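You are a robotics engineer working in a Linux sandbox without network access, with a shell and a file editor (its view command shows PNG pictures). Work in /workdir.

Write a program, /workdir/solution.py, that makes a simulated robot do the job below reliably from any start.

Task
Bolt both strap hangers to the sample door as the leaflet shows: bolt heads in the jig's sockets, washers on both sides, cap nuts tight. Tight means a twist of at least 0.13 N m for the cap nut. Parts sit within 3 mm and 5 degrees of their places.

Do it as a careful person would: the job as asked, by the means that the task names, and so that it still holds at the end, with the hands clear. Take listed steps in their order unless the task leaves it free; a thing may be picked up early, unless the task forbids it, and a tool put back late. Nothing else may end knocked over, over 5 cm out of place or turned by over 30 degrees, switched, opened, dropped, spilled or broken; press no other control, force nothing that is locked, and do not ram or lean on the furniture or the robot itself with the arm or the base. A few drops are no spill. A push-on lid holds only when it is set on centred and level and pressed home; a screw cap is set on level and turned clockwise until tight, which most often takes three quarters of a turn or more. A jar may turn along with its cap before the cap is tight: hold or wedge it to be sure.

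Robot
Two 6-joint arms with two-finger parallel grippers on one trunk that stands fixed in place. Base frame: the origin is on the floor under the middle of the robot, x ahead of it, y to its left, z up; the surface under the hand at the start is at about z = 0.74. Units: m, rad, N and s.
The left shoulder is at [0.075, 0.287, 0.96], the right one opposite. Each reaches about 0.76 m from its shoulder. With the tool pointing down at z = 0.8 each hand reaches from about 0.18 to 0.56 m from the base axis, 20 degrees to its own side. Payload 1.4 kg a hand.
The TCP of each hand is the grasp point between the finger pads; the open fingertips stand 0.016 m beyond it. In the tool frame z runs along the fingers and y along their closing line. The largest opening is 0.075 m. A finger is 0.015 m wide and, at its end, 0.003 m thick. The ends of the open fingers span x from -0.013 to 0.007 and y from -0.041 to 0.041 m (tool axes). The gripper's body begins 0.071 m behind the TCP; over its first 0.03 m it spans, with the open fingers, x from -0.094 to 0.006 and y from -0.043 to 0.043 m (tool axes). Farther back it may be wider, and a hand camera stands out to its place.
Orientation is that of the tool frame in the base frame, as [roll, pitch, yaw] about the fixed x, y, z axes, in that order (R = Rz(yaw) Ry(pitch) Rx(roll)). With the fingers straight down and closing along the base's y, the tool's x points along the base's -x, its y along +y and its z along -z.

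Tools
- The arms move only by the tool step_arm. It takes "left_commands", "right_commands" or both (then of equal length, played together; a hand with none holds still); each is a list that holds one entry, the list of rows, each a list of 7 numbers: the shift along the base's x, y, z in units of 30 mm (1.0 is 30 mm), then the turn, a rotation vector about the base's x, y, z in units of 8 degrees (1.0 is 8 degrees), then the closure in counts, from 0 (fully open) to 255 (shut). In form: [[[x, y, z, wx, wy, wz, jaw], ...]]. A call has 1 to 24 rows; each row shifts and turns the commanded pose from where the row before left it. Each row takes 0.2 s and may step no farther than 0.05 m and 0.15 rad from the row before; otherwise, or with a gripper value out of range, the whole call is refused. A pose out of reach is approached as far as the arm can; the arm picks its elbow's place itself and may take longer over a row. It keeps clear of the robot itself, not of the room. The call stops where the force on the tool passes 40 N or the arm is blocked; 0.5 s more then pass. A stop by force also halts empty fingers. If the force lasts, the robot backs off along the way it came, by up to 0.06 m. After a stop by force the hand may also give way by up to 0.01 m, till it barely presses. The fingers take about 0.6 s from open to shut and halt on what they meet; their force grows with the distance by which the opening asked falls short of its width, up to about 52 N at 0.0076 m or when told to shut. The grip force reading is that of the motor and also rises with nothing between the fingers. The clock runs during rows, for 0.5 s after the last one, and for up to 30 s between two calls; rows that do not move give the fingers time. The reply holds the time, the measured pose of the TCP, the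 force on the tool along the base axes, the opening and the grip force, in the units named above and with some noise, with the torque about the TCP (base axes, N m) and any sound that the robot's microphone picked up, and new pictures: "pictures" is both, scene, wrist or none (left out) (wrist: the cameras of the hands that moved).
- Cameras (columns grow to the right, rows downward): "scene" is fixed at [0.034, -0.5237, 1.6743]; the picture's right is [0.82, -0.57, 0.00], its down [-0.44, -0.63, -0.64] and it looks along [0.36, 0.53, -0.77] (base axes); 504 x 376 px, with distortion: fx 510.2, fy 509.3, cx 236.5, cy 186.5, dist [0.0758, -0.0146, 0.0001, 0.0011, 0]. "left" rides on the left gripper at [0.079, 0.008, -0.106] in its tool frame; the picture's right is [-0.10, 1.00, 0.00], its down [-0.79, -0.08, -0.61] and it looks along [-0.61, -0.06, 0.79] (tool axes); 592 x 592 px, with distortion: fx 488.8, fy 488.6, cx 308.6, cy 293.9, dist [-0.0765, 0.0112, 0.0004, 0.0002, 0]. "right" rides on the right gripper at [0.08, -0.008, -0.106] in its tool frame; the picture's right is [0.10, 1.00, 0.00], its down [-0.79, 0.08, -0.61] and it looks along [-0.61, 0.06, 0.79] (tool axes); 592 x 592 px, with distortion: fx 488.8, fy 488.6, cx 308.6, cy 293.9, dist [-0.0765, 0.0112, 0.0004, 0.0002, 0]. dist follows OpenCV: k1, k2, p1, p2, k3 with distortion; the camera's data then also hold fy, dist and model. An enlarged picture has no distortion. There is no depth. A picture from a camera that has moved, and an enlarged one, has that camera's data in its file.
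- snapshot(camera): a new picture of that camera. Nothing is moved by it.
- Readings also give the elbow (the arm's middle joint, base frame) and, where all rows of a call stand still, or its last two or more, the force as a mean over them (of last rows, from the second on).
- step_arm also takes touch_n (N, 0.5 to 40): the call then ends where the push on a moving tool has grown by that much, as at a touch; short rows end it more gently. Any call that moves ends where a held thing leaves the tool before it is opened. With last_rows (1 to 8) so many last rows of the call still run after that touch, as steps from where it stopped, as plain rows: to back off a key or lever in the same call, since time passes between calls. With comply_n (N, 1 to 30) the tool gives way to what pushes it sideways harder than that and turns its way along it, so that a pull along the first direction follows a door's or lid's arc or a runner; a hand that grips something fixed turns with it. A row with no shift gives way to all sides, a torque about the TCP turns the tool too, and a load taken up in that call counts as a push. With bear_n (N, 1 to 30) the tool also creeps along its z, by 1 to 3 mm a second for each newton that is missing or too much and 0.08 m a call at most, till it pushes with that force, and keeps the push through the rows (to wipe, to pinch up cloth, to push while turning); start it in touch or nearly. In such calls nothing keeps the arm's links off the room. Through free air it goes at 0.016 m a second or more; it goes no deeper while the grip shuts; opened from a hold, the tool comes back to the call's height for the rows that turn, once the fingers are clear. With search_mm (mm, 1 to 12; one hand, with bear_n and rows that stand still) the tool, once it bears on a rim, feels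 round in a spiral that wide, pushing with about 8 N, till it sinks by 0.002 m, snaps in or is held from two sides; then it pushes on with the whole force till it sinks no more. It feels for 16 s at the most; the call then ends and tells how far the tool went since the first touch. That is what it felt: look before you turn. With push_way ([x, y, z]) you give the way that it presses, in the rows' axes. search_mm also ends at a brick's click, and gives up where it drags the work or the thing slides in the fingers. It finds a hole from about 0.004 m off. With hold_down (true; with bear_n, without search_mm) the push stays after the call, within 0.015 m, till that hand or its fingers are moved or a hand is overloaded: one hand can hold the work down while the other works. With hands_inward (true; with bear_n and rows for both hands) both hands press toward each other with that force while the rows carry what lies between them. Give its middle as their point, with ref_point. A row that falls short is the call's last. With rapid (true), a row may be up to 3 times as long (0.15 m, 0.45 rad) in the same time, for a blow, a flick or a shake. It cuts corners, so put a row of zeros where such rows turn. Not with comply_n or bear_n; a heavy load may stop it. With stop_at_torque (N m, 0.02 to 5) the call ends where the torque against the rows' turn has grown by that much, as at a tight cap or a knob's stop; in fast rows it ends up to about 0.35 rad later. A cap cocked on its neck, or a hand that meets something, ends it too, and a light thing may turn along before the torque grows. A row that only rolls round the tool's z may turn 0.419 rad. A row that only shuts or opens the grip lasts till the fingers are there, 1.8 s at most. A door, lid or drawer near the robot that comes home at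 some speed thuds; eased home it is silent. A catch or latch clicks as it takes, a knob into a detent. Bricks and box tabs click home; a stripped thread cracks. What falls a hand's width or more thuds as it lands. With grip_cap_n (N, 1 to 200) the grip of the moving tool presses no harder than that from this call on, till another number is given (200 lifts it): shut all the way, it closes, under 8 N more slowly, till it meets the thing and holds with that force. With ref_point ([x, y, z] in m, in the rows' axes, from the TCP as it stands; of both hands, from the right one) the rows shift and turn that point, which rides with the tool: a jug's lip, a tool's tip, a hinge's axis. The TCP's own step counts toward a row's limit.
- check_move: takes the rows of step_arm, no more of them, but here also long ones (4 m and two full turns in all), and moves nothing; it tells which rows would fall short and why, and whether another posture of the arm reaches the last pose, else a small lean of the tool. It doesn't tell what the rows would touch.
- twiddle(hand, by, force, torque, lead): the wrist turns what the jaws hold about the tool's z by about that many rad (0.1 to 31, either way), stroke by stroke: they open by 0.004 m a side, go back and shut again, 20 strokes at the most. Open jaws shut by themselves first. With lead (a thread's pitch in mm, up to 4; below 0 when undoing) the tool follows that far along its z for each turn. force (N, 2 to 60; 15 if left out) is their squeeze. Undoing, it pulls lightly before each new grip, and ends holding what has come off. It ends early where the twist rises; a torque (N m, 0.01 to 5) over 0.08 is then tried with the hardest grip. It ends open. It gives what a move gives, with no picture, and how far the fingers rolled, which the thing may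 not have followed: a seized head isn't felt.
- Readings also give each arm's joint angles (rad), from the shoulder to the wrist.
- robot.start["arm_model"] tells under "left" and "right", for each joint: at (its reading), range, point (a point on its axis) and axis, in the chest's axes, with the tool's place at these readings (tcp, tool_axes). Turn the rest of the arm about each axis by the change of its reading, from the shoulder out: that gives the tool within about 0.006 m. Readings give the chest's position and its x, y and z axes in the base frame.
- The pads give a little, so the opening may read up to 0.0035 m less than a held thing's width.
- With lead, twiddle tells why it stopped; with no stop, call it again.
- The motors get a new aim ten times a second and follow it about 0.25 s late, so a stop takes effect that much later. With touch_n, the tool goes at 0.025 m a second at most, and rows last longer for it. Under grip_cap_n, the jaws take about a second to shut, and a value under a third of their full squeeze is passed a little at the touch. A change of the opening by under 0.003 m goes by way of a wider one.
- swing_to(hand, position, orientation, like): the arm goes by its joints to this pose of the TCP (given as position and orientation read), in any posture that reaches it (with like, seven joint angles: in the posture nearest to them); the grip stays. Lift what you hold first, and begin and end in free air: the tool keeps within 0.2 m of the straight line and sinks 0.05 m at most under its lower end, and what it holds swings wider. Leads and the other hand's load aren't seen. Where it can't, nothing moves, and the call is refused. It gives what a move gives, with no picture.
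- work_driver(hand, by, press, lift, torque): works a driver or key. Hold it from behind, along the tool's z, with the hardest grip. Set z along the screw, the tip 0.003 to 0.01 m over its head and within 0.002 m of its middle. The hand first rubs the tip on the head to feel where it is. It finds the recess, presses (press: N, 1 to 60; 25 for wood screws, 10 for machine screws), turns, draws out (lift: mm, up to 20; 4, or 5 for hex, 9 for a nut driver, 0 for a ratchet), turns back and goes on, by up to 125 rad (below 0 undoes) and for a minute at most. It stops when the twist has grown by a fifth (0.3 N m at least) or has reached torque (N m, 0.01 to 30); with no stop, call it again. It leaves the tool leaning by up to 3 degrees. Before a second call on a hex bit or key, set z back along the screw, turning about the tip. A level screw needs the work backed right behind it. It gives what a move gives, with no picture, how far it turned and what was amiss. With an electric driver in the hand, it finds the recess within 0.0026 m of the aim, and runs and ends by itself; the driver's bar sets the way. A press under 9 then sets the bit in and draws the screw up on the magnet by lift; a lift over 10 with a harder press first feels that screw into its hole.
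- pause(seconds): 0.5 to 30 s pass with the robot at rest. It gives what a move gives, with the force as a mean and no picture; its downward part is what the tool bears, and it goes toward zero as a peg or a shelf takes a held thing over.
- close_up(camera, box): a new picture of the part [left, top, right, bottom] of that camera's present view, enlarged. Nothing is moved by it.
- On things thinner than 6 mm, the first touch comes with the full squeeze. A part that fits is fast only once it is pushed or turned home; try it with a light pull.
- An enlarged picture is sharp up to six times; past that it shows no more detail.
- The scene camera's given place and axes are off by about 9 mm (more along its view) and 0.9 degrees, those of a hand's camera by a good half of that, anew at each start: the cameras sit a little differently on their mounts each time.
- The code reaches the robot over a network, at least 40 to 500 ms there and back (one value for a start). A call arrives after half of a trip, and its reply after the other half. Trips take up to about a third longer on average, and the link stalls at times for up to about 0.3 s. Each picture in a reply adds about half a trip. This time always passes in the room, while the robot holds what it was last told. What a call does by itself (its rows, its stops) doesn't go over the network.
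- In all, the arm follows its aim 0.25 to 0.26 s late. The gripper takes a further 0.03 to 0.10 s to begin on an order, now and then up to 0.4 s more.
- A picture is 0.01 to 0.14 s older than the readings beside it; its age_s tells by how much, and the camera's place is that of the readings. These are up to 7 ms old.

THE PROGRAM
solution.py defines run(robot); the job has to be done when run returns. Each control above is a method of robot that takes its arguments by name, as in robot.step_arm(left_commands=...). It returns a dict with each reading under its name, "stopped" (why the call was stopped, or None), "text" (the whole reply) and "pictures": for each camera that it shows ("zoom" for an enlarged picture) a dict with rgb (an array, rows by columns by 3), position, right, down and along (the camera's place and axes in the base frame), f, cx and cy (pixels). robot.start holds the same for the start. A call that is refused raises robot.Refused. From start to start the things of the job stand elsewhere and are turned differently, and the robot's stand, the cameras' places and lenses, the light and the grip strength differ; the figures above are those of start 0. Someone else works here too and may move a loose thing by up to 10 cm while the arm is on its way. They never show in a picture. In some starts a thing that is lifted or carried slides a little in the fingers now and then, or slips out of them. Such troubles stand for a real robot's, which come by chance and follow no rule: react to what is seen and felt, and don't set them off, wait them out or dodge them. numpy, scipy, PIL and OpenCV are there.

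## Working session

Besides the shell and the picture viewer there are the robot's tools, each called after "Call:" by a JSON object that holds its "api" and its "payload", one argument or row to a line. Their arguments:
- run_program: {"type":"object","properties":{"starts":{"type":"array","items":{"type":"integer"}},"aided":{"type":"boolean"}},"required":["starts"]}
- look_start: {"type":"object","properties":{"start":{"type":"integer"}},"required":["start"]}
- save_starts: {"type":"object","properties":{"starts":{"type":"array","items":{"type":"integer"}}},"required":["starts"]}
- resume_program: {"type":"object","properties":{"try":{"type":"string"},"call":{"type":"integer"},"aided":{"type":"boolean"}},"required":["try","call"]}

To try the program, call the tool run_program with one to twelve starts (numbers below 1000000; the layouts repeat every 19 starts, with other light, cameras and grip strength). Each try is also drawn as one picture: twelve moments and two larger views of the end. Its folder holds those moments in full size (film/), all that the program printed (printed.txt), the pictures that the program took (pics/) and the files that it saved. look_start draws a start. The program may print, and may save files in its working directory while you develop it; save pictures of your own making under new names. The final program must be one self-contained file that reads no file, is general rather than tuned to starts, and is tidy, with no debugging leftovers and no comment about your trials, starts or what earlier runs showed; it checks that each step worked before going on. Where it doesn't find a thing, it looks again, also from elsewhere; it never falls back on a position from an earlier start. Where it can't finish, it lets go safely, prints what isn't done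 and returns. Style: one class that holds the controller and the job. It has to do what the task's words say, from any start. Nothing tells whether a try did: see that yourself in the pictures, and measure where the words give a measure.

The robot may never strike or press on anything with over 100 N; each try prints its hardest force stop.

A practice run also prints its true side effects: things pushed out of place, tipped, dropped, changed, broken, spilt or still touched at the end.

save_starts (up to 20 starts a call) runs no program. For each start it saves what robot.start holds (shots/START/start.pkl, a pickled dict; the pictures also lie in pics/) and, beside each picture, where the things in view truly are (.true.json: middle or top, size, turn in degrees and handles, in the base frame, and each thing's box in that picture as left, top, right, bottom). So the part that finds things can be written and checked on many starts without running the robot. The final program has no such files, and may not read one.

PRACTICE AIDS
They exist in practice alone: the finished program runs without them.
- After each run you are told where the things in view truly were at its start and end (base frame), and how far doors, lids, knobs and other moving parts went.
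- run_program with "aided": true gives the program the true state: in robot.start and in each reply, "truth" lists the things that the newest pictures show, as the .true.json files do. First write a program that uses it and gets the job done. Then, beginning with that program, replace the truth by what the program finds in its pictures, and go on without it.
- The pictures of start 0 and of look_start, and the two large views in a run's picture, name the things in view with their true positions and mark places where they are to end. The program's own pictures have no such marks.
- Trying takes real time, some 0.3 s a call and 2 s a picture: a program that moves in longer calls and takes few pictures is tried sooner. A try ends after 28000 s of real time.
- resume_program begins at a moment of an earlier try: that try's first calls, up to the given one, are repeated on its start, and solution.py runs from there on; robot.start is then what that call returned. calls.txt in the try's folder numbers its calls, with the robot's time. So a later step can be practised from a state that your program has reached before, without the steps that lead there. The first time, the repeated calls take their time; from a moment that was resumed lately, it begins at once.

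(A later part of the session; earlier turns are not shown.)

Call:
{"api": "run_program", "payload": {
  "starts": [44,45,46,47,48,51,52,53,1000,1001,1002]
}}

```text
start 44: the program ran to its end; ended at 2409 s after 1106 calls; force stops 0; side effects: none; picture: runs/018_start44/film.png
truly, at the start (base frame, m): sample door middle [0.438, 0.361, 0.77], turned -100.0 degrees; strap hanger middle [0.707, 0.423, 0.756], turned 1.0 degrees; strap hanger middle [0.792, 0.424, 0.756], turned 1.0 degrees; door bolt middle [0.497, -0.131, 0.77], turned -83.0 degrees; black washer middle [0.437, -0.134, 0.762], turned -87.0 degrees; black washer middle [0.382, -0.137, 0.762], turned -87.0 degrees; door bolt middle [0.499, -0.179, 0.77], turned -96.0 degrees; black washer middle [0.439, -0.182, 0.762], turned -87.0 degrees; black washer middle [0.384, -0.185, 0.762], turned -87.0 degrees; door bolt middle [0.502, -0.227, 0.77], turned -73.0 degrees; black washer middle [0.442, -0.23, 0.762], turned -87.0 degrees; black washer middle [0.387, -0.233, 0.762], turned -87.0 degrees; door bolt middle [0.504, -0.275, 0.77], turned -89.0 degrees; black washer middle [0.444, -0.278, 0.762], turned -87.0 degrees; black washer middle [0.389, -0.281, 0.762], turned -87.0 degrees; cap nut middle [0.327, -0.14, 0.762], turned -87.0 degrees
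truly, at the end (base frame, m): sample door middle [0.518, 0.054, 0.787], turned -90.0 degrees; strap hanger middle [0.606, -0.046, 0.779], turned -90.0 degrees; strap hanger middle [0.607, 0.154, 0.779], turned -90.0 degrees; black washer middle [0.533, 0.155, 0.791], turned -54.0 degrees; black washer middle [0.593, 0.155, 0.791], turned -46.0 degrees; black washer middle [0.593, -0.046, 0.791], turned -73.0 degrees; black washer middle [0.533, -0.045, 0.791], turned -79.0 degrees; cap nut middle [0.593, 0.155, 0.802], turned 24.0 degrees; cap nut middle [0.533, 0.155, 0.802], turned 10.0 degrees; cap nut middle [0.533, -0.045, 0.802], turned 11.0 degrees; cap nut middle [0.593, -0.045, 0.802], turned 64.0 degrees; bolt board middle [0.415, -0.207, 0.752], turned -87.0 degrees; middle plank middle [0.538, -0.379, 0.747], turned -90.0 degrees; knob plank middle [0.542, -0.452, 0.747], turned -91.0 degrees; edge plank middle [0.538, -0.525, 0.747], turned -89.0 degrees; middle plank middle [0.542, -0.598, 0.747], turned -90.0 degrees
Both hangers are bolted on, and all four nuts are tight.
calls 1106 clock 2409.3 real 3961 cpu 229

start 45: the program ran to its end; ended at 2428 s after 1171 calls; force stops 0; side effects: none; picture: runs/018_start45/film.png
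truly, at the start (base frame, m): sample door middle [0.433, 0.361, 0.77], turned -101.0 degrees; strap hanger middle [0.683, 0.392, 0.756], turned 4.0 degrees; strap hanger middle [0.768, 0.399, 0.756], turned 4.0 degrees; door bolt middle [0.587, -0.118, 0.77], turned -83.0 degrees; black washer middle [0.527, -0.121, 0.762], turned -87.0 degrees; black washer middle [0.472, -0.124, 0.762], turned -87.0 degrees; door bolt middle [0.589, -0.165, 0.77], turned -96.0 degrees; black washer middle [0.529, -0.169, 0.762], turned -87.0 degrees; black washer middle [0.474, -0.172, 0.762], turned -87.0 degrees; door bolt middle [0.592, -0.213, 0.77], turned -73.0 degrees; black washer middle [0.532, -0.217, 0.762], turned -87.0 degrees; black washer middle [0.477, -0.22, 0.762], turned -87.0 degrees; door bolt middle [0.594, -0.261, 0.77], turned -89.0 degrees; black washer middle [0.535, -0.265, 0.762], turned -87.0 degrees; black washer middle [0.48, -0.268, 0.762], turned -87.0 degrees; cap nut middle [0.417, -0.127, 0.762], turned -87.0 degrees
truly, at the end (base frame, m): sample door middle [0.518, 0.055, 0.787], turned -90.0 degrees; strap hanger middle [0.606, -0.045, 0.779], turned -90.0 degrees; strap hanger middle [0.607, 0.155, 0.779], turned -90.0 degrees; black washer middle [0.533, 0.155, 0.791], turned -44.0 degrees; black washer middle [0.594, 0.154, 0.791], turned -41.0 degrees; black washer middle [0.593, -0.045, 0.791], turned -87.0 degrees; black washer middle [0.532, -0.045, 0.791], turned -71.0 degrees; cap nut middle [0.593, 0.155, 0.802], turned 24.0 degrees; cap nut middle [0.533, 0.155, 0.802], turned 15.0 degrees; cap nut middle [0.533, -0.045, 0.802], turned 8.0 degrees; cap nut middle [0.593, -0.045, 0.802], turned 66.0 degrees; middle plank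 middle [0.538, -0.379, 0.747], turned -90.0 degrees; knob plank middle [0.542, -0.452, 0.747], turned -91.0 degrees; bolt board middle [0.505, -0.194, 0.752], turned -87.0 degrees; edge plank middle [0.538, -0.525, 0.747], turned -89.0 degrees; middle plank middle [0.542, -0.598, 0.747], turned -90.0 degrees
Both hangers are bolted on, and all four nuts are tight.
calls 1171 clock 2428.2 real 4054 cpu 245

start 46: the program ran to its end; ended at 2695 s after 1182 calls; force stops 0; side effects: none; picture: runs/018_start46/film.png
truly, at the start (base frame, m): sample door middle [0.401, 0.366, 0.77], turned -93.0 degrees; strap hanger middle [0.704, 0.403, 0.756], turned -4.0 degrees; strap hanger middle [0.788, 0.397, 0.756], turned -4.0 degrees; door bolt middle [0.527, -0.138, 0.77], turned -75.0 degrees; black washer middle [0.468, -0.15, 0.762], turned -79.0 degrees; black washer middle [0.414, -0.16, 0.762], turned -79.0 degrees; door bolt middle [0.536, -0.185, 0.77], turned -88.0 degrees; black washer middle [0.478, -0.197, 0.762], turned -79.0 degrees; black washer middle [0.424, -0.207, 0.762], turned -79.0 degrees; door bolt middle [0.546, -0.233, 0.77], turned -65.0 degrees; black washer middle [0.487, -0.244, 0.762], turned -79.0 degrees; black washer middle [0.433, -0.254, 0.762], turned -79.0 degrees; door bolt middle [0.555, -0.28, 0.77], turned -81.0 degrees; black washer middle [0.496, -0.291, 0.762], turned -79.0 degrees; black washer middle [0.442, -0.301, 0.762], turned -79.0 degrees; cap nut middle [0.36, -0.17, 0.762], turned -79.0 degrees
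truly, at the end (base frame, m): sample door middle [0.518, 0.055, 0.787], turned -90.0 degrees; strap hanger middle [0.607, -0.045, 0.779], turned -90.0 degrees; strap hanger middle [0.607, 0.155, 0.779], turned -90.0 degrees; black washer middle [0.533, 0.155, 0.791], turned 2.0 degrees; black washer middle [0.593, 0.155, 0.791], turned -40.0 degrees; black washer middle [0.593, -0.046, 0.791], turned -63.0 degrees; black washer middle [0.532, -0.045, 0.791], turned -56.0 degrees; cap nut middle [0.593, 0.155, 0.802], turned 25.0 degrees; cap nut middle [0.533, 0.155, 0.802], turned 17.0 degrees; cap nut middle [0.533, -0.045, 0.802], turned 68.0 degrees; cap nut middle [0.593, -0.045, 0.802], turned 63.0 degrees; bolt board middle [0.458, -0.225, 0.752], turned -79.0 degrees; middle plank middle [0.538, -0.379, 0.747], turned -90.0 degrees; knob plank middle [0.542, -0.452, 0.747], turned -91.0 degrees; edge plank middle [0.538, -0.525, 0.747], turned -89.0 degrees; middle plank middle [0.542, -0.598, 0.747], turned -90.0 degrees
Setback: a washer is not where it was.
Both hangers are bolted on, and all four nuts are tight.
calls 1182 clock 2694.6 real 4306 cpu 243

start 47: the program ran to its end; ended at 2677 s after 1244 calls; force stops 0; side effects: none; picture: runs/018_start47/film.png
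truly, at the start (base frame, m): sample door middle [0.434, 0.332, 0.77], turned -72.0 degrees; strap hanger middle [0.706, 0.4, 0.756], turned 0.0 degrees; strap hanger middle [0.791, 0.401, 0.756], turned 0.0 degrees; door bolt middle [0.593, -0.16, 0.77], turned -85.0 degrees; black washer middle [0.533, -0.162, 0.762], turned -89.0 degrees; black washer middle [0.478, -0.163, 0.762], turned -89.0 degrees; door bolt middle [0.595, -0.208, 0.77], turned -98.0 degrees; black washer middle [0.535, -0.21, 0.762], turned -89.0 degrees; black washer middle [0.48, -0.211, 0.762], turned -89.0 degrees; door bolt middle [0.596, -0.256, 0.77], turned -75.0 degrees; black washer middle [0.536, -0.258, 0.762], turned -89.0 degrees; black washer middle [0.481, -0.259, 0.762], turned -89.0 degrees; door bolt middle [0.597, -0.304, 0.77], turned -91.0 degrees; black washer middle [0.537, -0.306, 0.762], turned -89.0 degrees; black washer middle [0.482, -0.307, 0.762], turned -89.0 degrees; cap nut middle [0.424, -0.164, 0.762], turned -89.0 degrees
truly, at the end (base frame, m): sample door middle [0.517, 0.055, 0.787], turned -90.0 degrees; strap hanger middle [0.608, -0.045, 0.779], turned -90.0 degrees; strap hanger middle [0.606, 0.155, 0.779], turned -90.0 degrees; black washer middle [0.593, 0.154, 0.791], turned -38.0 degrees; black washer middle [0.533, 0.155, 0.791], turned -44.0 degrees; black washer middle [0.593, -0.045, 0.791], turned -70.0 degrees; black washer middle [0.533, -0.045, 0.791], turned -67.0 degrees; cap nut middle [0.593, 0.155, 0.802], turned 24.0 degrees; cap nut middle [0.533, 0.155, 0.802], turned 81.0 degrees; cap nut middle [0.533, -0.045, 0.802], turned 66.0 degrees; cap nut middle [0.593, -0.045, 0.802], turned 61.0 degrees; middle plank middle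 [0.538, -0.379, 0.747], turned -90.0 degrees; bolt board middle [0.51, -0.235, 0.752], turned -89.0 degrees; knob plank middle [0.542, -0.452, 0.747], turned -91.0 degrees; edge plank middle [0.538, -0.525, 0.747], turned -89.0 degrees; middle plank middle [0.542, -0.598, 0.747], turned -90.0 degrees
Both hangers are bolted on, and all four nuts are tight.
calls 1244 clock 2676.6 real 4250 cpu 244

start 48: the program ran to its end; ended at 2857 s after 1280 calls; force stops 0; side effects: none; picture: runs/018_start48/film.png
truly, at the start (base frame, m): sample door middle [0.515, 0.326, 0.77], turned -87.0 degrees; strap hanger middle [0.713, 0.398, 0.756], turned 11.0 degrees; strap hanger middle [0.796, 0.414, 0.756], turned 11.0 degrees; door bolt middle [0.629, -0.173, 0.77], turned -102.0 degrees; black washer middle [0.571, -0.157, 0.762], turned -106.0 degrees; black washer middle [0.518, -0.142, 0.762], turned -106.0 degrees; door bolt middle [0.616, -0.219, 0.77], turned -115.0 degrees; black washer middle [0.558, -0.203, 0.762], turned -106.0 degrees; black washer middle [0.505, -0.188, 0.762], turned -106.0 degrees; door bolt middle [0.603, -0.265, 0.77], turned -92.0 degrees; black washer middle [0.545, -0.249, 0.762], turned -106.0 degrees; black washer middle [0.492, -0.235, 0.762], turned -106.0 degrees; door bolt middle [0.59, -0.312, 0.77], turned -108.0 degrees; black washer middle [0.532, -0.295, 0.762], turned -106.0 degrees; black washer middle [0.479, -0.281, 0.762], turned -106.0 degrees; cap nut middle [0.465, -0.127, 0.762], turned -106.0 degrees
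truly, at the end (base frame, m): sample door middle [0.518, 0.055, 0.787], turned -90.0 degrees; strap hanger middle [0.607, -0.045, 0.779], turned -90.0 degrees; strap hanger middle [0.607, 0.155, 0.779], turned -90.0 degrees; black washer middle [0.593, 0.154, 0.791], turned -40.0 degrees; black washer middle [0.533, -0.045, 0.791], turned -89.0 degrees; black washer middle [0.533, 0.154, 0.791], turned -43.0 degrees; black washer middle [0.593, -0.045, 0.791], turned -91.0 degrees; cap nut middle [0.593, 0.155, 0.802], turned 2.0 degrees; cap nut middle [0.533, 0.155, 0.802], turned 80.0 degrees; cap nut middle [0.533, -0.045, 0.802], turned -3.0 degrees; cap nut middle [0.593, -0.045, 0.802], turned 66.0 degrees; middle plank middle [0.538, -0.379, 0.747], turned -90.0 degrees; knob plank middle [0.542, -0.452, 0.747], turned -91.0 degrees; bolt board middle [0.527, -0.219, 0.752], turned -106.0 degrees; edge plank middle [0.538, -0.525, 0.747], turned -89.0 degrees; middle plank middle [0.542, -0.598, 0.747], turned -90.0 degrees
Both hangers are bolted on, and all four nuts are tight.
calls 1280 clock 2857.0 real 4780 cpu 254

start 51: the program ran to its end; ended at 1139 s after 683 calls; force stops 0; side effects: none; picture: runs/018_start51/film.png
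truly, at the start (base frame, m): sample door middle [0.456, 0.358, 0.77], turned -93.0 degrees; strap hanger middle [0.706, 0.406, 0.756], turned -11.0 degrees; strap hanger middle [0.789, 0.39, 0.756], turned -11.0 degrees; door bolt middle [0.509, -0.156, 0.77], turned -101.0 degrees; black washer middle [0.451, -0.141, 0.762], turned -105.0 degrees; black washer middle [0.398, -0.127, 0.762], turned -105.0 degrees; door bolt middle [0.496, -0.203, 0.77], turned -114.0 degrees; black washer middle [0.438, -0.187, 0.762], turned -105.0 degrees; black washer middle [0.385, -0.173, 0.762], turned -105.0 degrees; door bolt middle [0.484, -0.249, 0.77], turned -91.0 degrees; black washer middle [0.426, -0.234, 0.762], turned -105.0 degrees; black washer middle [0.373, -0.219, 0.762], turned -105.0 degrees; door bolt middle [0.472, -0.295, 0.77], turned -107.0 degrees; black washer middle [0.414, -0.28, 0.762], turned -105.0 degrees; black washer middle [0.361, -0.266, 0.762], turned -105.0 degrees; cap nut middle [0.344, -0.112, 0.762], turned -105.0 degrees
truly, at the end (base frame, m): sample door middle [0.517, 0.054, 0.787], turned -90.0 degrees; strap hanger middle [0.606, -0.045, 0.779], turned -90.0 degrees; strap hanger middle [0.606, 0.155, 0.779], turned -90.0 degrees; door bolt middle [0.593, 0.155, 0.78], turned -30.0 degrees; black washer middle [0.592, 0.155, 0.791], turned -73.0 degrees; door bolt middle [0.533, 0.155, 0.78], turned -30.0 degrees; black washer middle [0.533, -0.045, 0.791], turned -87.0 degrees; door bolt middle [0.533, -0.045, 0.78], turned -90.0 degrees; black washer middle [0.533, 0.155, 0.791], turned -64.0 degrees; door bolt middle [0.593, -0.045, 0.78], turned -90.0 degrees; black washer middle [0.592, -0.045, 0.791], turned -88.0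 degrees; cap nut middle [0.344, -0.112, 0.762], turned -105.0 degrees; cap nut middle [0.332, -0.159, 0.762], turned -88.0 degrees; cap nut middle [0.32, -0.205, 0.762], turned -71.0 degrees; cap nut middle [0.307, -0.252, 0.762], turned -54.0 degrees; bolt board middle [0.408, -0.204, 0.752], turned -105.0 degrees
Setback: the right arm was stopped: it fell short.
Setback: the right arm was stopped: it fell short.
Setback: the right arm was stopped: it fell short.
Setback: the right arm was stopped: it fell short.
Setback: the right arm was stopped: it fell short.
Setback: the right arm was stopped: it fell short.
Setback: the right arm was stopped: it fell short.
Stopped: a nut could not be fitted.
Not fitted: 4 x nut.
calls 683 clock 1138.9 real 1798 cpu 268

start 52: the program ran to its end; ended at 2784 s after 1160 calls; force stops 0; side effects: none; picture: runs/018_start52/film.png
truly, at the start (base frame, m): sample door middle [0.476, 0.332, 0.77], turned -88.0 degrees; strap hanger middle [0.72, 0.388, 0.756], turned 22.0 degrees; strap hanger middle [0.799, 0.42, 0.756], turned 22.0 degrees; door bolt middle [0.548, -0.158, 0.77], turned -106.0 degrees; black washer middle [0.492, -0.137, 0.762], turned -110.0 degrees; black washer middle [0.44, -0.119, 0.762], turned -110.0 degrees; door bolt middle [0.532, -0.203, 0.77], turned -119.0 degrees; black washer middle [0.476, -0.183, 0.762], turned -110.0 degrees; black washer middle [0.424, -0.164, 0.762], turned -110.0 degrees; door bolt middle [0.516, -0.248, 0.77], turned -96.0 degrees; black washer middle [0.459, -0.228, 0.762], turned -110.0 degrees; black washer middle [0.407, -0.209, 0.762], turned -110.0 degrees; door bolt middle [0.499, -0.293, 0.77], turned -112.0 degrees; black washer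 middle [0.443, -0.273, 0.762], turned -110.0 degrees; black washer middle [0.391, -0.254, 0.762], turned -110.0 degrees; cap nut middle [0.389, -0.1, 0.762], turned -110.0 degrees
truly, at the end (base frame, m): sample door middle [0.518, 0.055, 0.787], turned -90.0 degrees; strap hanger middle [0.607, -0.046, 0.779], turned -90.0 degrees; strap hanger middle [0.607, 0.155, 0.779], turned -90.0 degrees; black washer middle [0.594, 0.155, 0.791], turned -85.0 degrees; black washer middle [0.533, -0.045, 0.791], turned -98.0 degrees; black washer middle [0.533, 0.155, 0.791], turned -87.0 degrees; black washer middle [0.593, -0.045, 0.791], turned -90.0 degrees; cap nut middle [0.593, 0.155, 0.802], turned 24.0 degrees; cap nut middle [0.533, 0.155, 0.802], turned 18.0 degrees; cap nut middle [0.533, -0.045, 0.802], turned 6.0 degrees; cap nut middle [0.593, -0.045, 0.802], turned 1.0 degrees; bolt board middle [0.444, -0.196, 0.752], turned -110.0 degrees; middle plank middle [0.538, -0.379, 0.747], turned -90.0 degrees; knob plank middle [0.542, -0.452, 0.747], turned -91.0 degrees; edge plank middle [0.538, -0.525, 0.747], turned -89.0 degrees; middle plank middle [0.542, -0.598, 0.747], turned -90.0 degrees
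Both hangers are bolted on, and all four nuts are tight.
calls 1160 clock 2783.3 real 4460 cpu 241

start 53: the program ran to its end; ended at 2382 s after 1237 calls; force stops 0; side effects: none; picture: runs/018_start53/film.png
truly, at the start (base frame, m): sample door middle [0.505, 0.39, 0.77], turned -90.0 degrees; strap hanger middle [0.683, 0.39, 0.756], turned 13.0 degrees; strap hanger middle [0.765, 0.409, 0.756], turned 13.0 degrees; door bolt middle [0.568, -0.148, 0.77], turned -95.0 degrees; black washer middle [0.509, -0.139, 0.762], turned -99.0 degrees; black washer middle [0.455, -0.131, 0.762], turned -99.0 degrees; door bolt middle [0.561, -0.196, 0.77], turned -108.0 degrees; black washer middle [0.502, -0.187, 0.762], turned -99.0 degrees; black washer middle [0.447, -0.178, 0.762], turned -99.0 degrees; door bolt middle [0.554, -0.243, 0.77], turned -85.0 degrees; black washer middle [0.494, -0.234, 0.762], turned -99.0 degrees; black washer middle [0.44, -0.226, 0.762], turned -99.0 degrees; door bolt middle [0.547, -0.291, 0.77], turned -101.0 degrees; black washer middle [0.487, -0.281, 0.762], turned -99.0 degrees; black washer middle [0.433, -0.273, 0.762], turned -99.0 degrees; cap nut middle [0.4, -0.122, 0.762], turned -99.0 degrees
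truly, at the end (base frame, m): sample door middle [0.518, 0.055, 0.787], turned -90.0 degrees; strap hanger middle [0.607, -0.045, 0.779], turned -90.0 degrees; strap hanger middle [0.607, 0.155, 0.779], turned -90.0 degrees; black washer middle [0.593, 0.155, 0.791], turned -37.0 degrees; black washer middle [0.533, -0.045, 0.791], turned -88.0 degrees; black washer middle [0.533, 0.155, 0.791], turned -40.0 degrees; black washer middle [0.593, -0.045, 0.791], turned -77.0 degrees; cap nut middle [0.593, 0.155, 0.802], turned 24.0 degrees; cap nut middle [0.533, 0.155, 0.802], turned 20.0 degrees; cap nut middle [0.533, -0.045, 0.802], turned 8.0 degrees; cap nut middle [0.593, -0.045, 0.802], turned 65.0 degrees; bolt board middle [0.473, -0.206, 0.752], turned -99.0 degrees; middle plank middle [0.538, -0.379, 0.747], turned -90.0 degrees; knob plank middle [0.542, -0.452, 0.747], turned -91.0 degrees; edge plank middle [0.538, -0.525, 0.747], turned -89.0 degrees; middle plank middle [0.542, -0.598, 0.747], turned -90.0 degrees
Both hangers are bolted on, and all four nuts are tight.
calls 1237 clock 2381.9 real 4001 cpu 253

start 1000: the program ran to its end; ended at 167 s after 73 calls; force stops 0; side effects: none; picture: runs/018_start1000/film.png
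truly, at the start (base frame, m): sample door middle [0.451, 0.345, 0.77], turned -97.0 degrees; strap hanger middle [0.728, 0.39, 0.756], turned 23.0 degrees; strap hanger middle [0.806, 0.423, 0.756], turned 23.0 degrees; door bolt middle [0.57, -0.147, 0.77], turned -86.0 degrees; black washer middle [0.51, -0.146, 0.762], turned -90.0 degrees; black washer middle [0.455, -0.146, 0.762], turned -90.0 degrees; door bolt middle [0.57, -0.195, 0.77], turned -99.0 degrees; black washer middle [0.51, -0.194, 0.762], turned -90.0 degrees; black washer middle [0.455, -0.194, 0.762], turned -90.0 degrees; door bolt middle [0.57, -0.243, 0.77], turned -76.0 degrees; black washer middle [0.51, -0.242, 0.762], turned -90.0 degrees; black washer middle [0.455, -0.242, 0.762], turned -90.0 degrees; door bolt middle [0.569, -0.291, 0.77], turned -92.0 degrees; black washer middle [0.509, -0.29, 0.762], turned -90.0 degrees; black washer middle [0.454, -0.29, 0.762], turned -90.0 degrees; cap nut middle [0.4, -0.146, 0.762], turned -90.0 degrees
truly, at the end (base frame, m): sample door middle [0.451, 0.345, 0.77], turned -97.0 degrees; strap hanger middle [0.728, 0.39, 0.756], turned 23.0 degrees; strap hanger middle [0.806, 0.423, 0.756], turned 23.0 degrees; door bolt middle [0.593, -0.045, 0.78], turned -90.0 degrees; black washer middle [0.51, -0.146, 0.762], turned -90.0 degrees; black washer middle [0.455, -0.146, 0.762], turned -90.0 degrees; door bolt middle [0.57, -0.195, 0.77], turned -99.0 degrees; black washer middle [0.51, -0.194, 0.762], turned -90.0 degrees; black washer middle [0.455, -0.194, 0.762], turned -90.0 degrees; door bolt middle [0.569, -0.243, 0.77], turned -76.0 degrees; door bolt middle [0.604, -0.137, 0.752], turned -39.0 degrees; black washer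 middle [0.509, -0.29, 0.762], turned -90.0 degrees; cap nut middle [0.4, -0.146, 0.762], turned -90.0 degrees; cap nut middle [0.4, -0.194, 0.762], turned -73.0 degrees; cap nut middle [0.4, -0.242, 0.762], turned -56.0 degrees; bolt board middle [0.485, -0.218, 0.752], turned -90.0 degrees
Setback: dropped for practice.
          ~~~~~~~~^~~~~~~~~~~~
TypeError: unsupported operand type(s) for -: 'NoneType' and 'float'

calls 73 clock 166.7 real 388 cpu 55

start 1001: the program ran to its end; ended at 250 s after 136 calls; force stops 0; side effects: none; picture: runs/018_start1001/film.png
truly, at the start (base frame, m): sample door middle [0.456, 0.358, 0.77], turned -93.0 degrees; strap hanger middle [0.706, 0.406, 0.756], turned -11.0 degrees; strap hanger middle [0.789, 0.39, 0.756], turned -11.0 degrees; door bolt middle [0.509, -0.156, 0.77], turned -101.0 degrees; black washer middle [0.451, -0.141, 0.762], turned -105.0 degrees; black washer middle [0.398, -0.127, 0.762], turned -105.0 degrees; door bolt middle [0.496, -0.203, 0.77], turned -114.0 degrees; black washer middle [0.438, -0.187, 0.762], turned -105.0 degrees; black washer middle [0.385, -0.173, 0.762], turned -105.0 degrees; door bolt middle [0.484, -0.249, 0.77], turned -91.0 degrees; black washer middle [0.426, -0.234, 0.762], turned -105.0 degrees; black washer middle [0.373, -0.219, 0.762], turned -105.0 degrees; door bolt middle [0.472, -0.295, 0.77], turned -107.0 degrees; black washer middle [0.414, -0.28, 0.762], turned -105.0 degrees; black washer middle [0.361, -0.266, 0.762], turned -105.0 degrees; cap nut middle [0.344, -0.112, 0.762], turned -105.0 degrees
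truly, at the end (base frame, m): sample door middle [0.456, 0.358, 0.77], turned -93.0 degrees; strap hanger middle [0.706, 0.406, 0.756], turned -11.0 degrees; strap hanger middle [0.789, 0.39, 0.756], turned -11.0 degrees; door bolt middle [0.509, -0.157, 0.77], turned -101.0 degrees; black washer middle [0.451, -0.141, 0.762], turned -105.0 degrees; black washer middle [0.398, -0.127, 0.762], turned -105.0 degrees; door bolt middle [0.496, -0.203, 0.77], turned -114.0 degrees; black washer middle [0.438, -0.187, 0.762], turned -105.0 degrees; black washer middle [0.385, -0.173, 0.762], turned -105.0 degrees; door bolt middle [0.484, -0.249, 0.77], turned -91.0 degrees; black washer middle [0.426, -0.234, 0.762], turned -105.0 degrees; black washer middle [0.373, -0.22, 0.762], turned -105.0 degrees; door bolt middle [0.533, -0.045, 0.78], turned 148.0 degrees; black washer middle [0.414, -0.28, 0.762], turned -105.0 degrees; black washer middle [0.361, -0.266, 0.762], turned -105.0 degrees; cap nut middle [0.345, -0.113, 0.762], turned -105.0 degrees
Setback: dropped for practice.
Setback: a bolt is not in the hand.
          ~~~~~~~~^~~~~~~~~~~~
TypeError: unsupported operand type(s) for -: 'NoneType' and 'float'

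calls 136 clock 249.6 real 573 cpu 70

start 1002: the program ran to its end; ended at 465 s after 196 calls; force stops 1, the hardest at 40 N; side effects: none; picture: runs/018_start1002/film.png
truly, at the start (base frame, m): sample door middle [0.476, 0.332, 0.77], turned -88.0 degrees; strap hanger middle [0.72, 0.388, 0.756], turned 22.0 degrees; strap hanger middle [0.799, 0.42, 0.756], turned 22.0 degrees; door bolt middle [0.548, -0.158, 0.77], turned -106.0 degrees; black washer middle [0.492, -0.137, 0.762], turned -110.0 degrees; black washer middle [0.44, -0.119, 0.762], turned -110.0 degrees; door bolt middle [0.532, -0.203, 0.77], turned -119.0 degrees; black washer middle [0.476, -0.183, 0.762], turned -110.0 degrees; black washer middle [0.424, -0.164, 0.762], turned -110.0 degrees; door bolt middle [0.516, -0.248, 0.77], turned -96.0 degrees; black washer middle [0.459, -0.228, 0.762], turned -110.0 degrees; black washer middle [0.407, -0.209, 0.762], turned -110.0 degrees; door bolt middle [0.499, -0.293, 0.77], turned -112.0 degrees; black washer middle [0.443, -0.273, 0.762], turned -110.0 degrees; black washer middle [0.391, -0.254, 0.762], turned -110.0 degrees; cap nut middle [0.389, -0.1, 0.762], turned -110.0 degrees
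truly, at the end (base frame, m): sample door middle [0.476, 0.331, 0.77], turned -88.0 degrees; strap hanger middle [0.72, 0.388, 0.756], turned 22.0 degrees; strap hanger middle [0.799, 0.42, 0.756], turned 22.0 degrees; door bolt middle [0.593, 0.155, 0.78], turned -30.0 degrees; black washer middle [0.492, -0.137, 0.762], turned -110.0 degrees; black washer middle [0.44, -0.119, 0.762], turned -110.0 degrees; door bolt middle [0.532, -0.203, 0.77], turned -119.0 degrees; black washer middle [0.476, -0.183, 0.762], turned -110.0 degrees; black washer middle [0.424, -0.164, 0.762], turned -110.0 degrees; door bolt middle [0.516, -0.248, 0.77], turned -96.0 degrees; black washer middle [0.459, -0.228, 0.762], turned -110.0 degrees; black washer middle [0.407, -0.209, 0.762], turned -110.0 degrees; door bolt middle [0.499, -0.293, 0.77], turned -112.0 degrees; black washer middle [0.443, -0.273, 0.762], turned -110.0 degrees; black washer middle [0.391, -0.254, 0.762], turned -110.0 degrees; cap nut middle [0.389, -0.1, 0.762], turned -110.0 degrees
Setback: dropped for practice.
Setback: the left arm was stopped: stopped in row 17 (left hand): the held thing left the tool; the commanded pose is now the measured one.
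Setback: the left arm was stopped: stopped in row 4 (left hand): the force on the tool passed its limit at 40 N (the readings are from after the stop); the commanded pose is now the measured one.
          ~~~~~~~~^~~~~~~~~~~~
TypeError: unsupported operand type(s) for -: 'NoneType' and 'float'

calls 197 clock 464.6 real 764 cpu 137
```

```bash
cd /workdir; cp -r src src_018; grep -nE "PICK|SETBACK|TEXT|FOUND" runs/018_start51/log.txt | tail -24 | cut -c1-700; for s in 1000 1001 1002; do echo == $s; grep -E "PICK|SETBACK|FOUND|DROP|DONE|RESULT|in hand|sunk" runs/018_start$s/log.txt | cut -c1-200; grep -A14 FAILED runs/018_start$s/log.txt | tail -8; done
```

```text
835:607 934s FOUND nut [ 307.04 -249.42  751.55] tilt 1
836:607 934s PICK right nut [ 307.04 -249.42  751.55] 12 36
842:612 950s TEXT follow 9 [-107.8   317.76   39.83 -319.54 -232.81 -330.82] clock: 953.0 | left_position: [0.275, 0.3595, 0.9667] | left_orientation: [3.131, -0.007, -3.126] | left_wrist_force: [-1.0, 0.4, -1.0] | left_torque: [0.01, -0.01, -0.03] | left_finger_gap: 0.0547 | left_finger_force: 0.1 | left_joint angles: [-0.222, -0.017, 0.0, 1.897, 1.267, 1.583, -0.206] | left_elbow: [0.075, 0.3029, 1.224] | right_position: [0.3017, -0.2527, 0.8251] | right_orientation: [-3.14, 0.616, -2.822] | right_wrist_force: [-0.3, 1.3, 3.7] | right_torque: [-0.05, 0.11, -0.07] | right_finger_gap: 0.0336 | right_finger_force: 0.0 | right_joint angles: [0.154, -0.239, 0.0, 2.789, -0.017, 1.477, -0.136] | 
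843:612 950s SETBACK the right arm was stopped: it fell short
851:620 964s FOUND nut [ 307.53 -249.97  751.74] tilt 2
852:620 964s PICK right nut [ 307.53 -249.97  751.74] 11 36
858:625 985s TEXT follow 9 [-109.59  323.65   32.31 -311.77 -262.69 -388.15] clock: 988.1 | left_position: [0.275, 0.3597, 0.9666] | left_orientation: [3.131, -0.007, -3.126] | left_wrist_force: [0.3, -0.3, -0.1] | left_torque: [0.0, -0.01, -0.02] | left_finger_gap: 0.0706 | left_finger_force: 0.0 | left_joint angles: [-0.222, -0.017, 0.0, 1.897, 1.267, 1.583, -0.206] | left_elbow: [0.075, 0.3029, 1.224] | right_position: [0.3021, -0.2543, 0.8248] | right_orientation: [3.131, 0.62, -2.883] | right_wrist_force: [-0.6, 1.2, 5.0] | right_torque: [-0.02, 0.12, -0.06] | right_finger_gap: 0.0338 | right_finger_force: 0.0 | right_joint angles: [0.154, -0.241, 0.0, 2.793, -0.028, 1.501, -0.084] | ri
859:625 985s SETBACK the right arm was stopped: it fell short
867:633 998s FOUND nut [ 307.65 -249.77  750.92] tilt 1
868:633 998s PICK right nut [ 307.65 -249.77  750.92] 11 36
874:638 1024s TEXT follow 9 [-113.96  337.31   27.91 -325.78 -242.93 -354.07] clock: 1026.6 | left_position: [0.2758, 0.3598, 0.9672] | left_orientation: [3.131, -0.005, -3.127] | left_wrist_force: [0.1, 1.0, -1.6] | left_torque: [0.01, -0.04, 0.02] | left_finger_gap: 0.0736 | left_finger_force: 0.1 | left_joint angles: [-0.222, -0.016, 0.0, 1.894, 1.267, 1.583, -0.206] | left_elbow: [0.075, 0.3029, 1.224] | right_position: [0.2989, -0.2531, 0.8255] | right_orientation: [3.135, 0.616, -2.838] | right_wrist_force: [-0.7, 1.3, 2.6] | right_torque: [-0.03, 0.15, -0.08] | right_finger_gap: 0.0338 | right_finger_force: 0.2 | right_joint angles: [0.154, -0.255, 0.0, 2.796, -0.01, 1.478, -0.124] | 
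875:638 1024s SETBACK the right arm was stopped: it fell short
883:646 1037s FOUND nut [ 307.03 -249.75  752.  ] tilt 1
884:646 1037s PICK right nut [ 307.03 -249.75  752.  ] 11 36
890:651 1060s TEXT follow 9 [-107.07  324.59   29.74 -307.66 -254.86 -371.6 ] clock: 1063.0 | left_position: [0.2759, 0.3602, 0.9672] | left_orientation: [3.131, -0.005, -3.126] | left_wrist_force: [-1.4, 0.5, 0.1] | left_torque: [-0.01, -0.03, -0.01] | left_finger_gap: 0.0736 | left_finger_force: 0.0 | left_joint angles: [-0.223, -0.016, 0.0, 1.892, 1.267, 1.583, -0.206] | left_elbow: [0.075, 0.3029, 1.224] | right_position: [0.3014, -0.2554, 0.8254] | right_orientation: [3.136, 0.62, -2.862] | right_wrist_force: [-0.7, 1.8, 3.3] | right_torque: [-0.03, 0.11, -0.06] | right_finger_gap: 0.034 | right_finger_force: 0.0 | right_joint angles: [0.147, -0.246, 0.0, 2.794, -0.021, 1.489, -0.106] |
891:651 1060s SETBACK the right arm was stopped: it fell short
899:659 1074s FOUND nut [ 307.46 -249.63  751.43] tilt 0
900:659 1074s PICK right nut [ 307.46 -249.63  751.43] 12 36
906:664 1097s TEXT follow 9 [-115.79  321.32   32.32 -308.41 -262.38 -377.22] clock: 1099.3 | left_position: [0.2763, 0.3599, 0.968] | left_orientation: [3.131, -0.004, -3.127] | left_wrist_force: [-0.2, 0.4, 0.2] | left_torque: [0.01, 0.02, 0.01] | left_finger_gap: 0.0736 | left_finger_force: 0.1 | left_joint angles: [-0.222, -0.016, 0.0, 1.89, 1.267, 1.583, -0.206] | left_elbow: [0.0759, 0.303, 1.2241] | right_position: [0.3018, -0.254, 0.8246] | right_orientation: [3.138, 0.616, -2.862] | right_wrist_force: [-0.9, 1.5, 3.4] | right_torque: [0.0, 0.11, -0.07] | right_finger_gap: 0.0336 | right_finger_force: 0.2 | right_joint angles: [0.155, -0.237, 0.0, 2.789, -0.021, 1.496, -0.101] | righ
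907:664 1097s SETBACK the right arm was stopped: it fell short
915:672 1110s FOUND nut [ 307.43 -249.53  751.41] tilt 1
916:672 1110s PICK right nut [ 307.43 -249.53  751.41] 12 36
922:677 1126s TEXT follow 9 [-126.44  325.59   32.4  -314.05 -270.73 -381.07] clock: 1128.3 | left_position: [0.2767, 0.36, 0.9684] | left_orientation: [3.131, -0.002, -3.128] | left_wrist_force: [-0.5, -0.6, 0.9] | left_torque: [-0.02, 0.0, 0.01] | left_finger_gap: 0.0736 | left_finger_force: 0.1 | left_joint angles: [-0.222, -0.016, 0.0, 1.888, 1.269, 1.583, -0.206] | left_elbow: [0.0759, 0.303, 1.2241] | right_position: [0.301, -0.2529, 0.8254] | right_orientation: [-3.14, 0.616, -2.855] | right_wrist_force: [0.2, 2.4, 4.3] | right_torque: [-0.01, 0.1, -0.06] | right_finger_gap: 0.0338 | right_finger_force: 0.0 | right_joint angles: [0.164, -0.244, 0.0, 2.789, -0.016, 1.501, -0.099] | rig
923:677 1126s SETBACK the right arm was stopped: it fell short
== 1000
15 45s PICK right bolt [ 567.63 -297.83  748.02] 0 36
28 67s  in hand [22.96  0.15 39.09] tilt 0.2 tip [-0.62 -0.05 28.06]
30 73s DROP bolt [ 576.79 -150.96  825.28]
32 77s SETBACK dropped for practice
41 86s FOUND bolt [ 566.89 -153.59  749.41] tilt 6
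41 86s PICK right bolt [ 566.89 -153.59  749.41] 16 36
54 137s  in hand [22.13  0.3  40.51] tilt 2.1 tip [-1.29 -0.84 28.77]
70 161s sunk [ 0.64  0.26 -4.42 -0.43 -0.02 -0.09]
73 167s RESULT bolt [np.float64(47.99814774779456), False] [-0.11 -0.02 -0.01  0.01 -0.04 -2.68]
73 167s DONE bolt
    if part.kind == "nut" or not self.in_place(part):
                                 ~~~~~~~~~~~~~^^^^^^
  File "solution.py", line 1450, in in_place
    place = self.on_bolt(part, part.place[2, 3]) if part.kind in ("washer", "nut") else self.seat(part)
            ~~~~~~~~~~~~^^^^^^^^^^^^^^^^^^^^^^^^
  File "solution.py", line 1446, in on_bolt
    point = apply(self.where(self.bolt_for(part)), (height - SOCKET_FLOOR) * UP)
                             ~~~~~~~~~~~~~^^^^^^
== 1001
15 37s PICK right bolt [ 472.31 -297.34  748.02] 0 27
26 51s  in hand [17.71  0.39 40.83] tilt 0.2 tip [-1.57 -0.62 26.99]
28 56s DROP bolt [ 531.76 -136.65  831.24]
30 59s SETBACK dropped for practice
38 69s FOUND bolt [ 522.59 -114.65  746.16] tilt 93
39 87s PICK right bolt [ 522.59 -114.65  746.16] 1 45
79 135s SETBACK a bolt is not in the hand
87 147s FOUND bolt [ 519.5  -115.62  750.24] tilt 97
88 172s PICK right bolt [ 519.5  -115.62  750.24] -4 45
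99 188s  in hand [-16.79  -0.04  35.86] tilt 91.6 tip [ 1.67 -0.87 30.94]
108 208s RESULT bolt [np.float64(4.984353350865062), False] [-1.04  1.26  0.   -0.02 -0.01 -1.14]
112 215s FOUND bolt [346.98  24.47 740.01] tilt 0
112 215s PICK right bolt [346.98  24.47 740.01] 49 27
123 232s  in hand [17.92  0.18 40.87] tilt 0.2 tip [-0.81 -1.46 27.11]
133 245s sunk [-0.45 -0.21 -4.08 -0.16  0.15 -0.84]
136 250s RESULT bolt [np.float64(45.73521927734541), False] [-0.01 -0.11 -0.    0.02  0.01 -0.38]
136 250s DONE bolt
    if part.kind == "nut" or not self.in_place(part):
                                 ~~~~~~~~~~~~~^^^^^^
  File "solution.py", line 1450, in in_place
    place = self.on_bolt(part, part.place[2, 3]) if part.kind in ("washer", "nut") else self.seat(part)
            ~~~~~~~~~~~~^^^^^^^^^^^^^^^^^^^^^^^^
  File "solution.py", line 1446, in on_bolt
    point = apply(self.where(self.bolt_for(part)), (height - SOCKET_FLOOR) * UP)
                             ~~~~~~~~~~~~~^^^^^^
== 1002
15 41s PICK right bolt [ 555.09 -157.36  747.97] 16 21
26 60s  in hand [15.3   0.03 41.11] tilt 0.8 tip [-0.62 -0.56 26.43]
33 74s RESULT bolt [np.float64(50.746523809834855), False] [-0.93  0.21 -0.01  0.04 -0.02  0.14]
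33 74s PICK left bolt [348.46  29.81 740.06] -43 30
49 102s  in hand [19.66  0.05 41.63] tilt 0.9 tip [-0.8   1.19 28.54]
51 108s DROP bolt [486.5   93.81 825.78]
53 111s SETBACK dropped for practice
60 120s FOUND bolt [495.1   87.95 760.38] tilt 94
61 139s PICK left bolt [495.1   87.95 760.38] 341 35
72 158s  in hand [30.05 -0.23 -4.98] tilt 92.3 tip [ 2.36 -1.35 31.05]
75 163s SETBACK the left arm was stopped: stopped in row 17 (left hand): the held thing left the tool; the commanded pose is now the measured one
84 176s FOUND bolt [385.46 313.42 747.44] tilt 94
85 201s PICK left bolt [385.46 313.42 747.44] 275 35
88 207s SETBACK the left arm was stopped: stopped in row 4 (left hand): the force on the tool passed its limit at 40 N (the readings are from after the stop); the commanded pose is now the measured on
103 259s FOUND bolt [280.93 219.59 746.45] tilt 94
104 282s PICK left bolt [280.93 219.59 746.45] 75 35
123 311s  in hand [27.1  -0.21 -2.48] tilt 91.7 tip [ 2.41 -1.18 27.17]
132 333s RESULT bolt [np.float64(9.345113372006658), False] [-2.74 -0.87 -7.51  1.72  2.04  0.14]
142 355s FOUND bolt [346.62  47.29 747.4 ] tilt 94
143 363s PICK right bolt [346.62  47.29 747.4 ] 48 45
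156 385s  in hand [-21.9   -0.19  34.76] tilt 93.2 tip [ 4.12 -2.27 34.13]
164 406s RESULT bolt [0.0, False] [-0.01 -0.   -0.   -0.    0.   -0.  ]
169 418s FOUND bolt [349.94  31.17 740.  ] tilt 0
169 418s PICK left bolt [349.94  31.17 740.  ] -43 30
180 438s  in hand [18.64  0.16 39.72] tilt 1.0 tip [-1.04  0.56 26.4 ]
194 460s sunk [-0.41  0.2  -3.44 -0.24  0.63 -0.26]
197 465s RESULT bolt [np.float64(48.16511633891878), False] [ 0.09 -0.1   0.03  0.01 -0.01 -0.88]
197 465s DONE bolt
    if part.kind == "nut" or not self.in_place(part):
                                 ~~~~~~~~~~~~~^^^^^^
  File "solution.py", line 1450, in in_place
    place = self.on_bolt(part, part.place[2, 3]) if part.kind in ("washer", "nut") else self.seat(part)
            ~~~~~~~~~~~~^^^^^^^^^^^^^^^^^^^^^^^^
  File "solution.py", line 1446, in on_bolt
    point = apply(self.where(self.bolt_for(part)), (height - SOCKET_FLOOR) * UP)
                             ~~~~~~~~~~~~~^^^^^^
```

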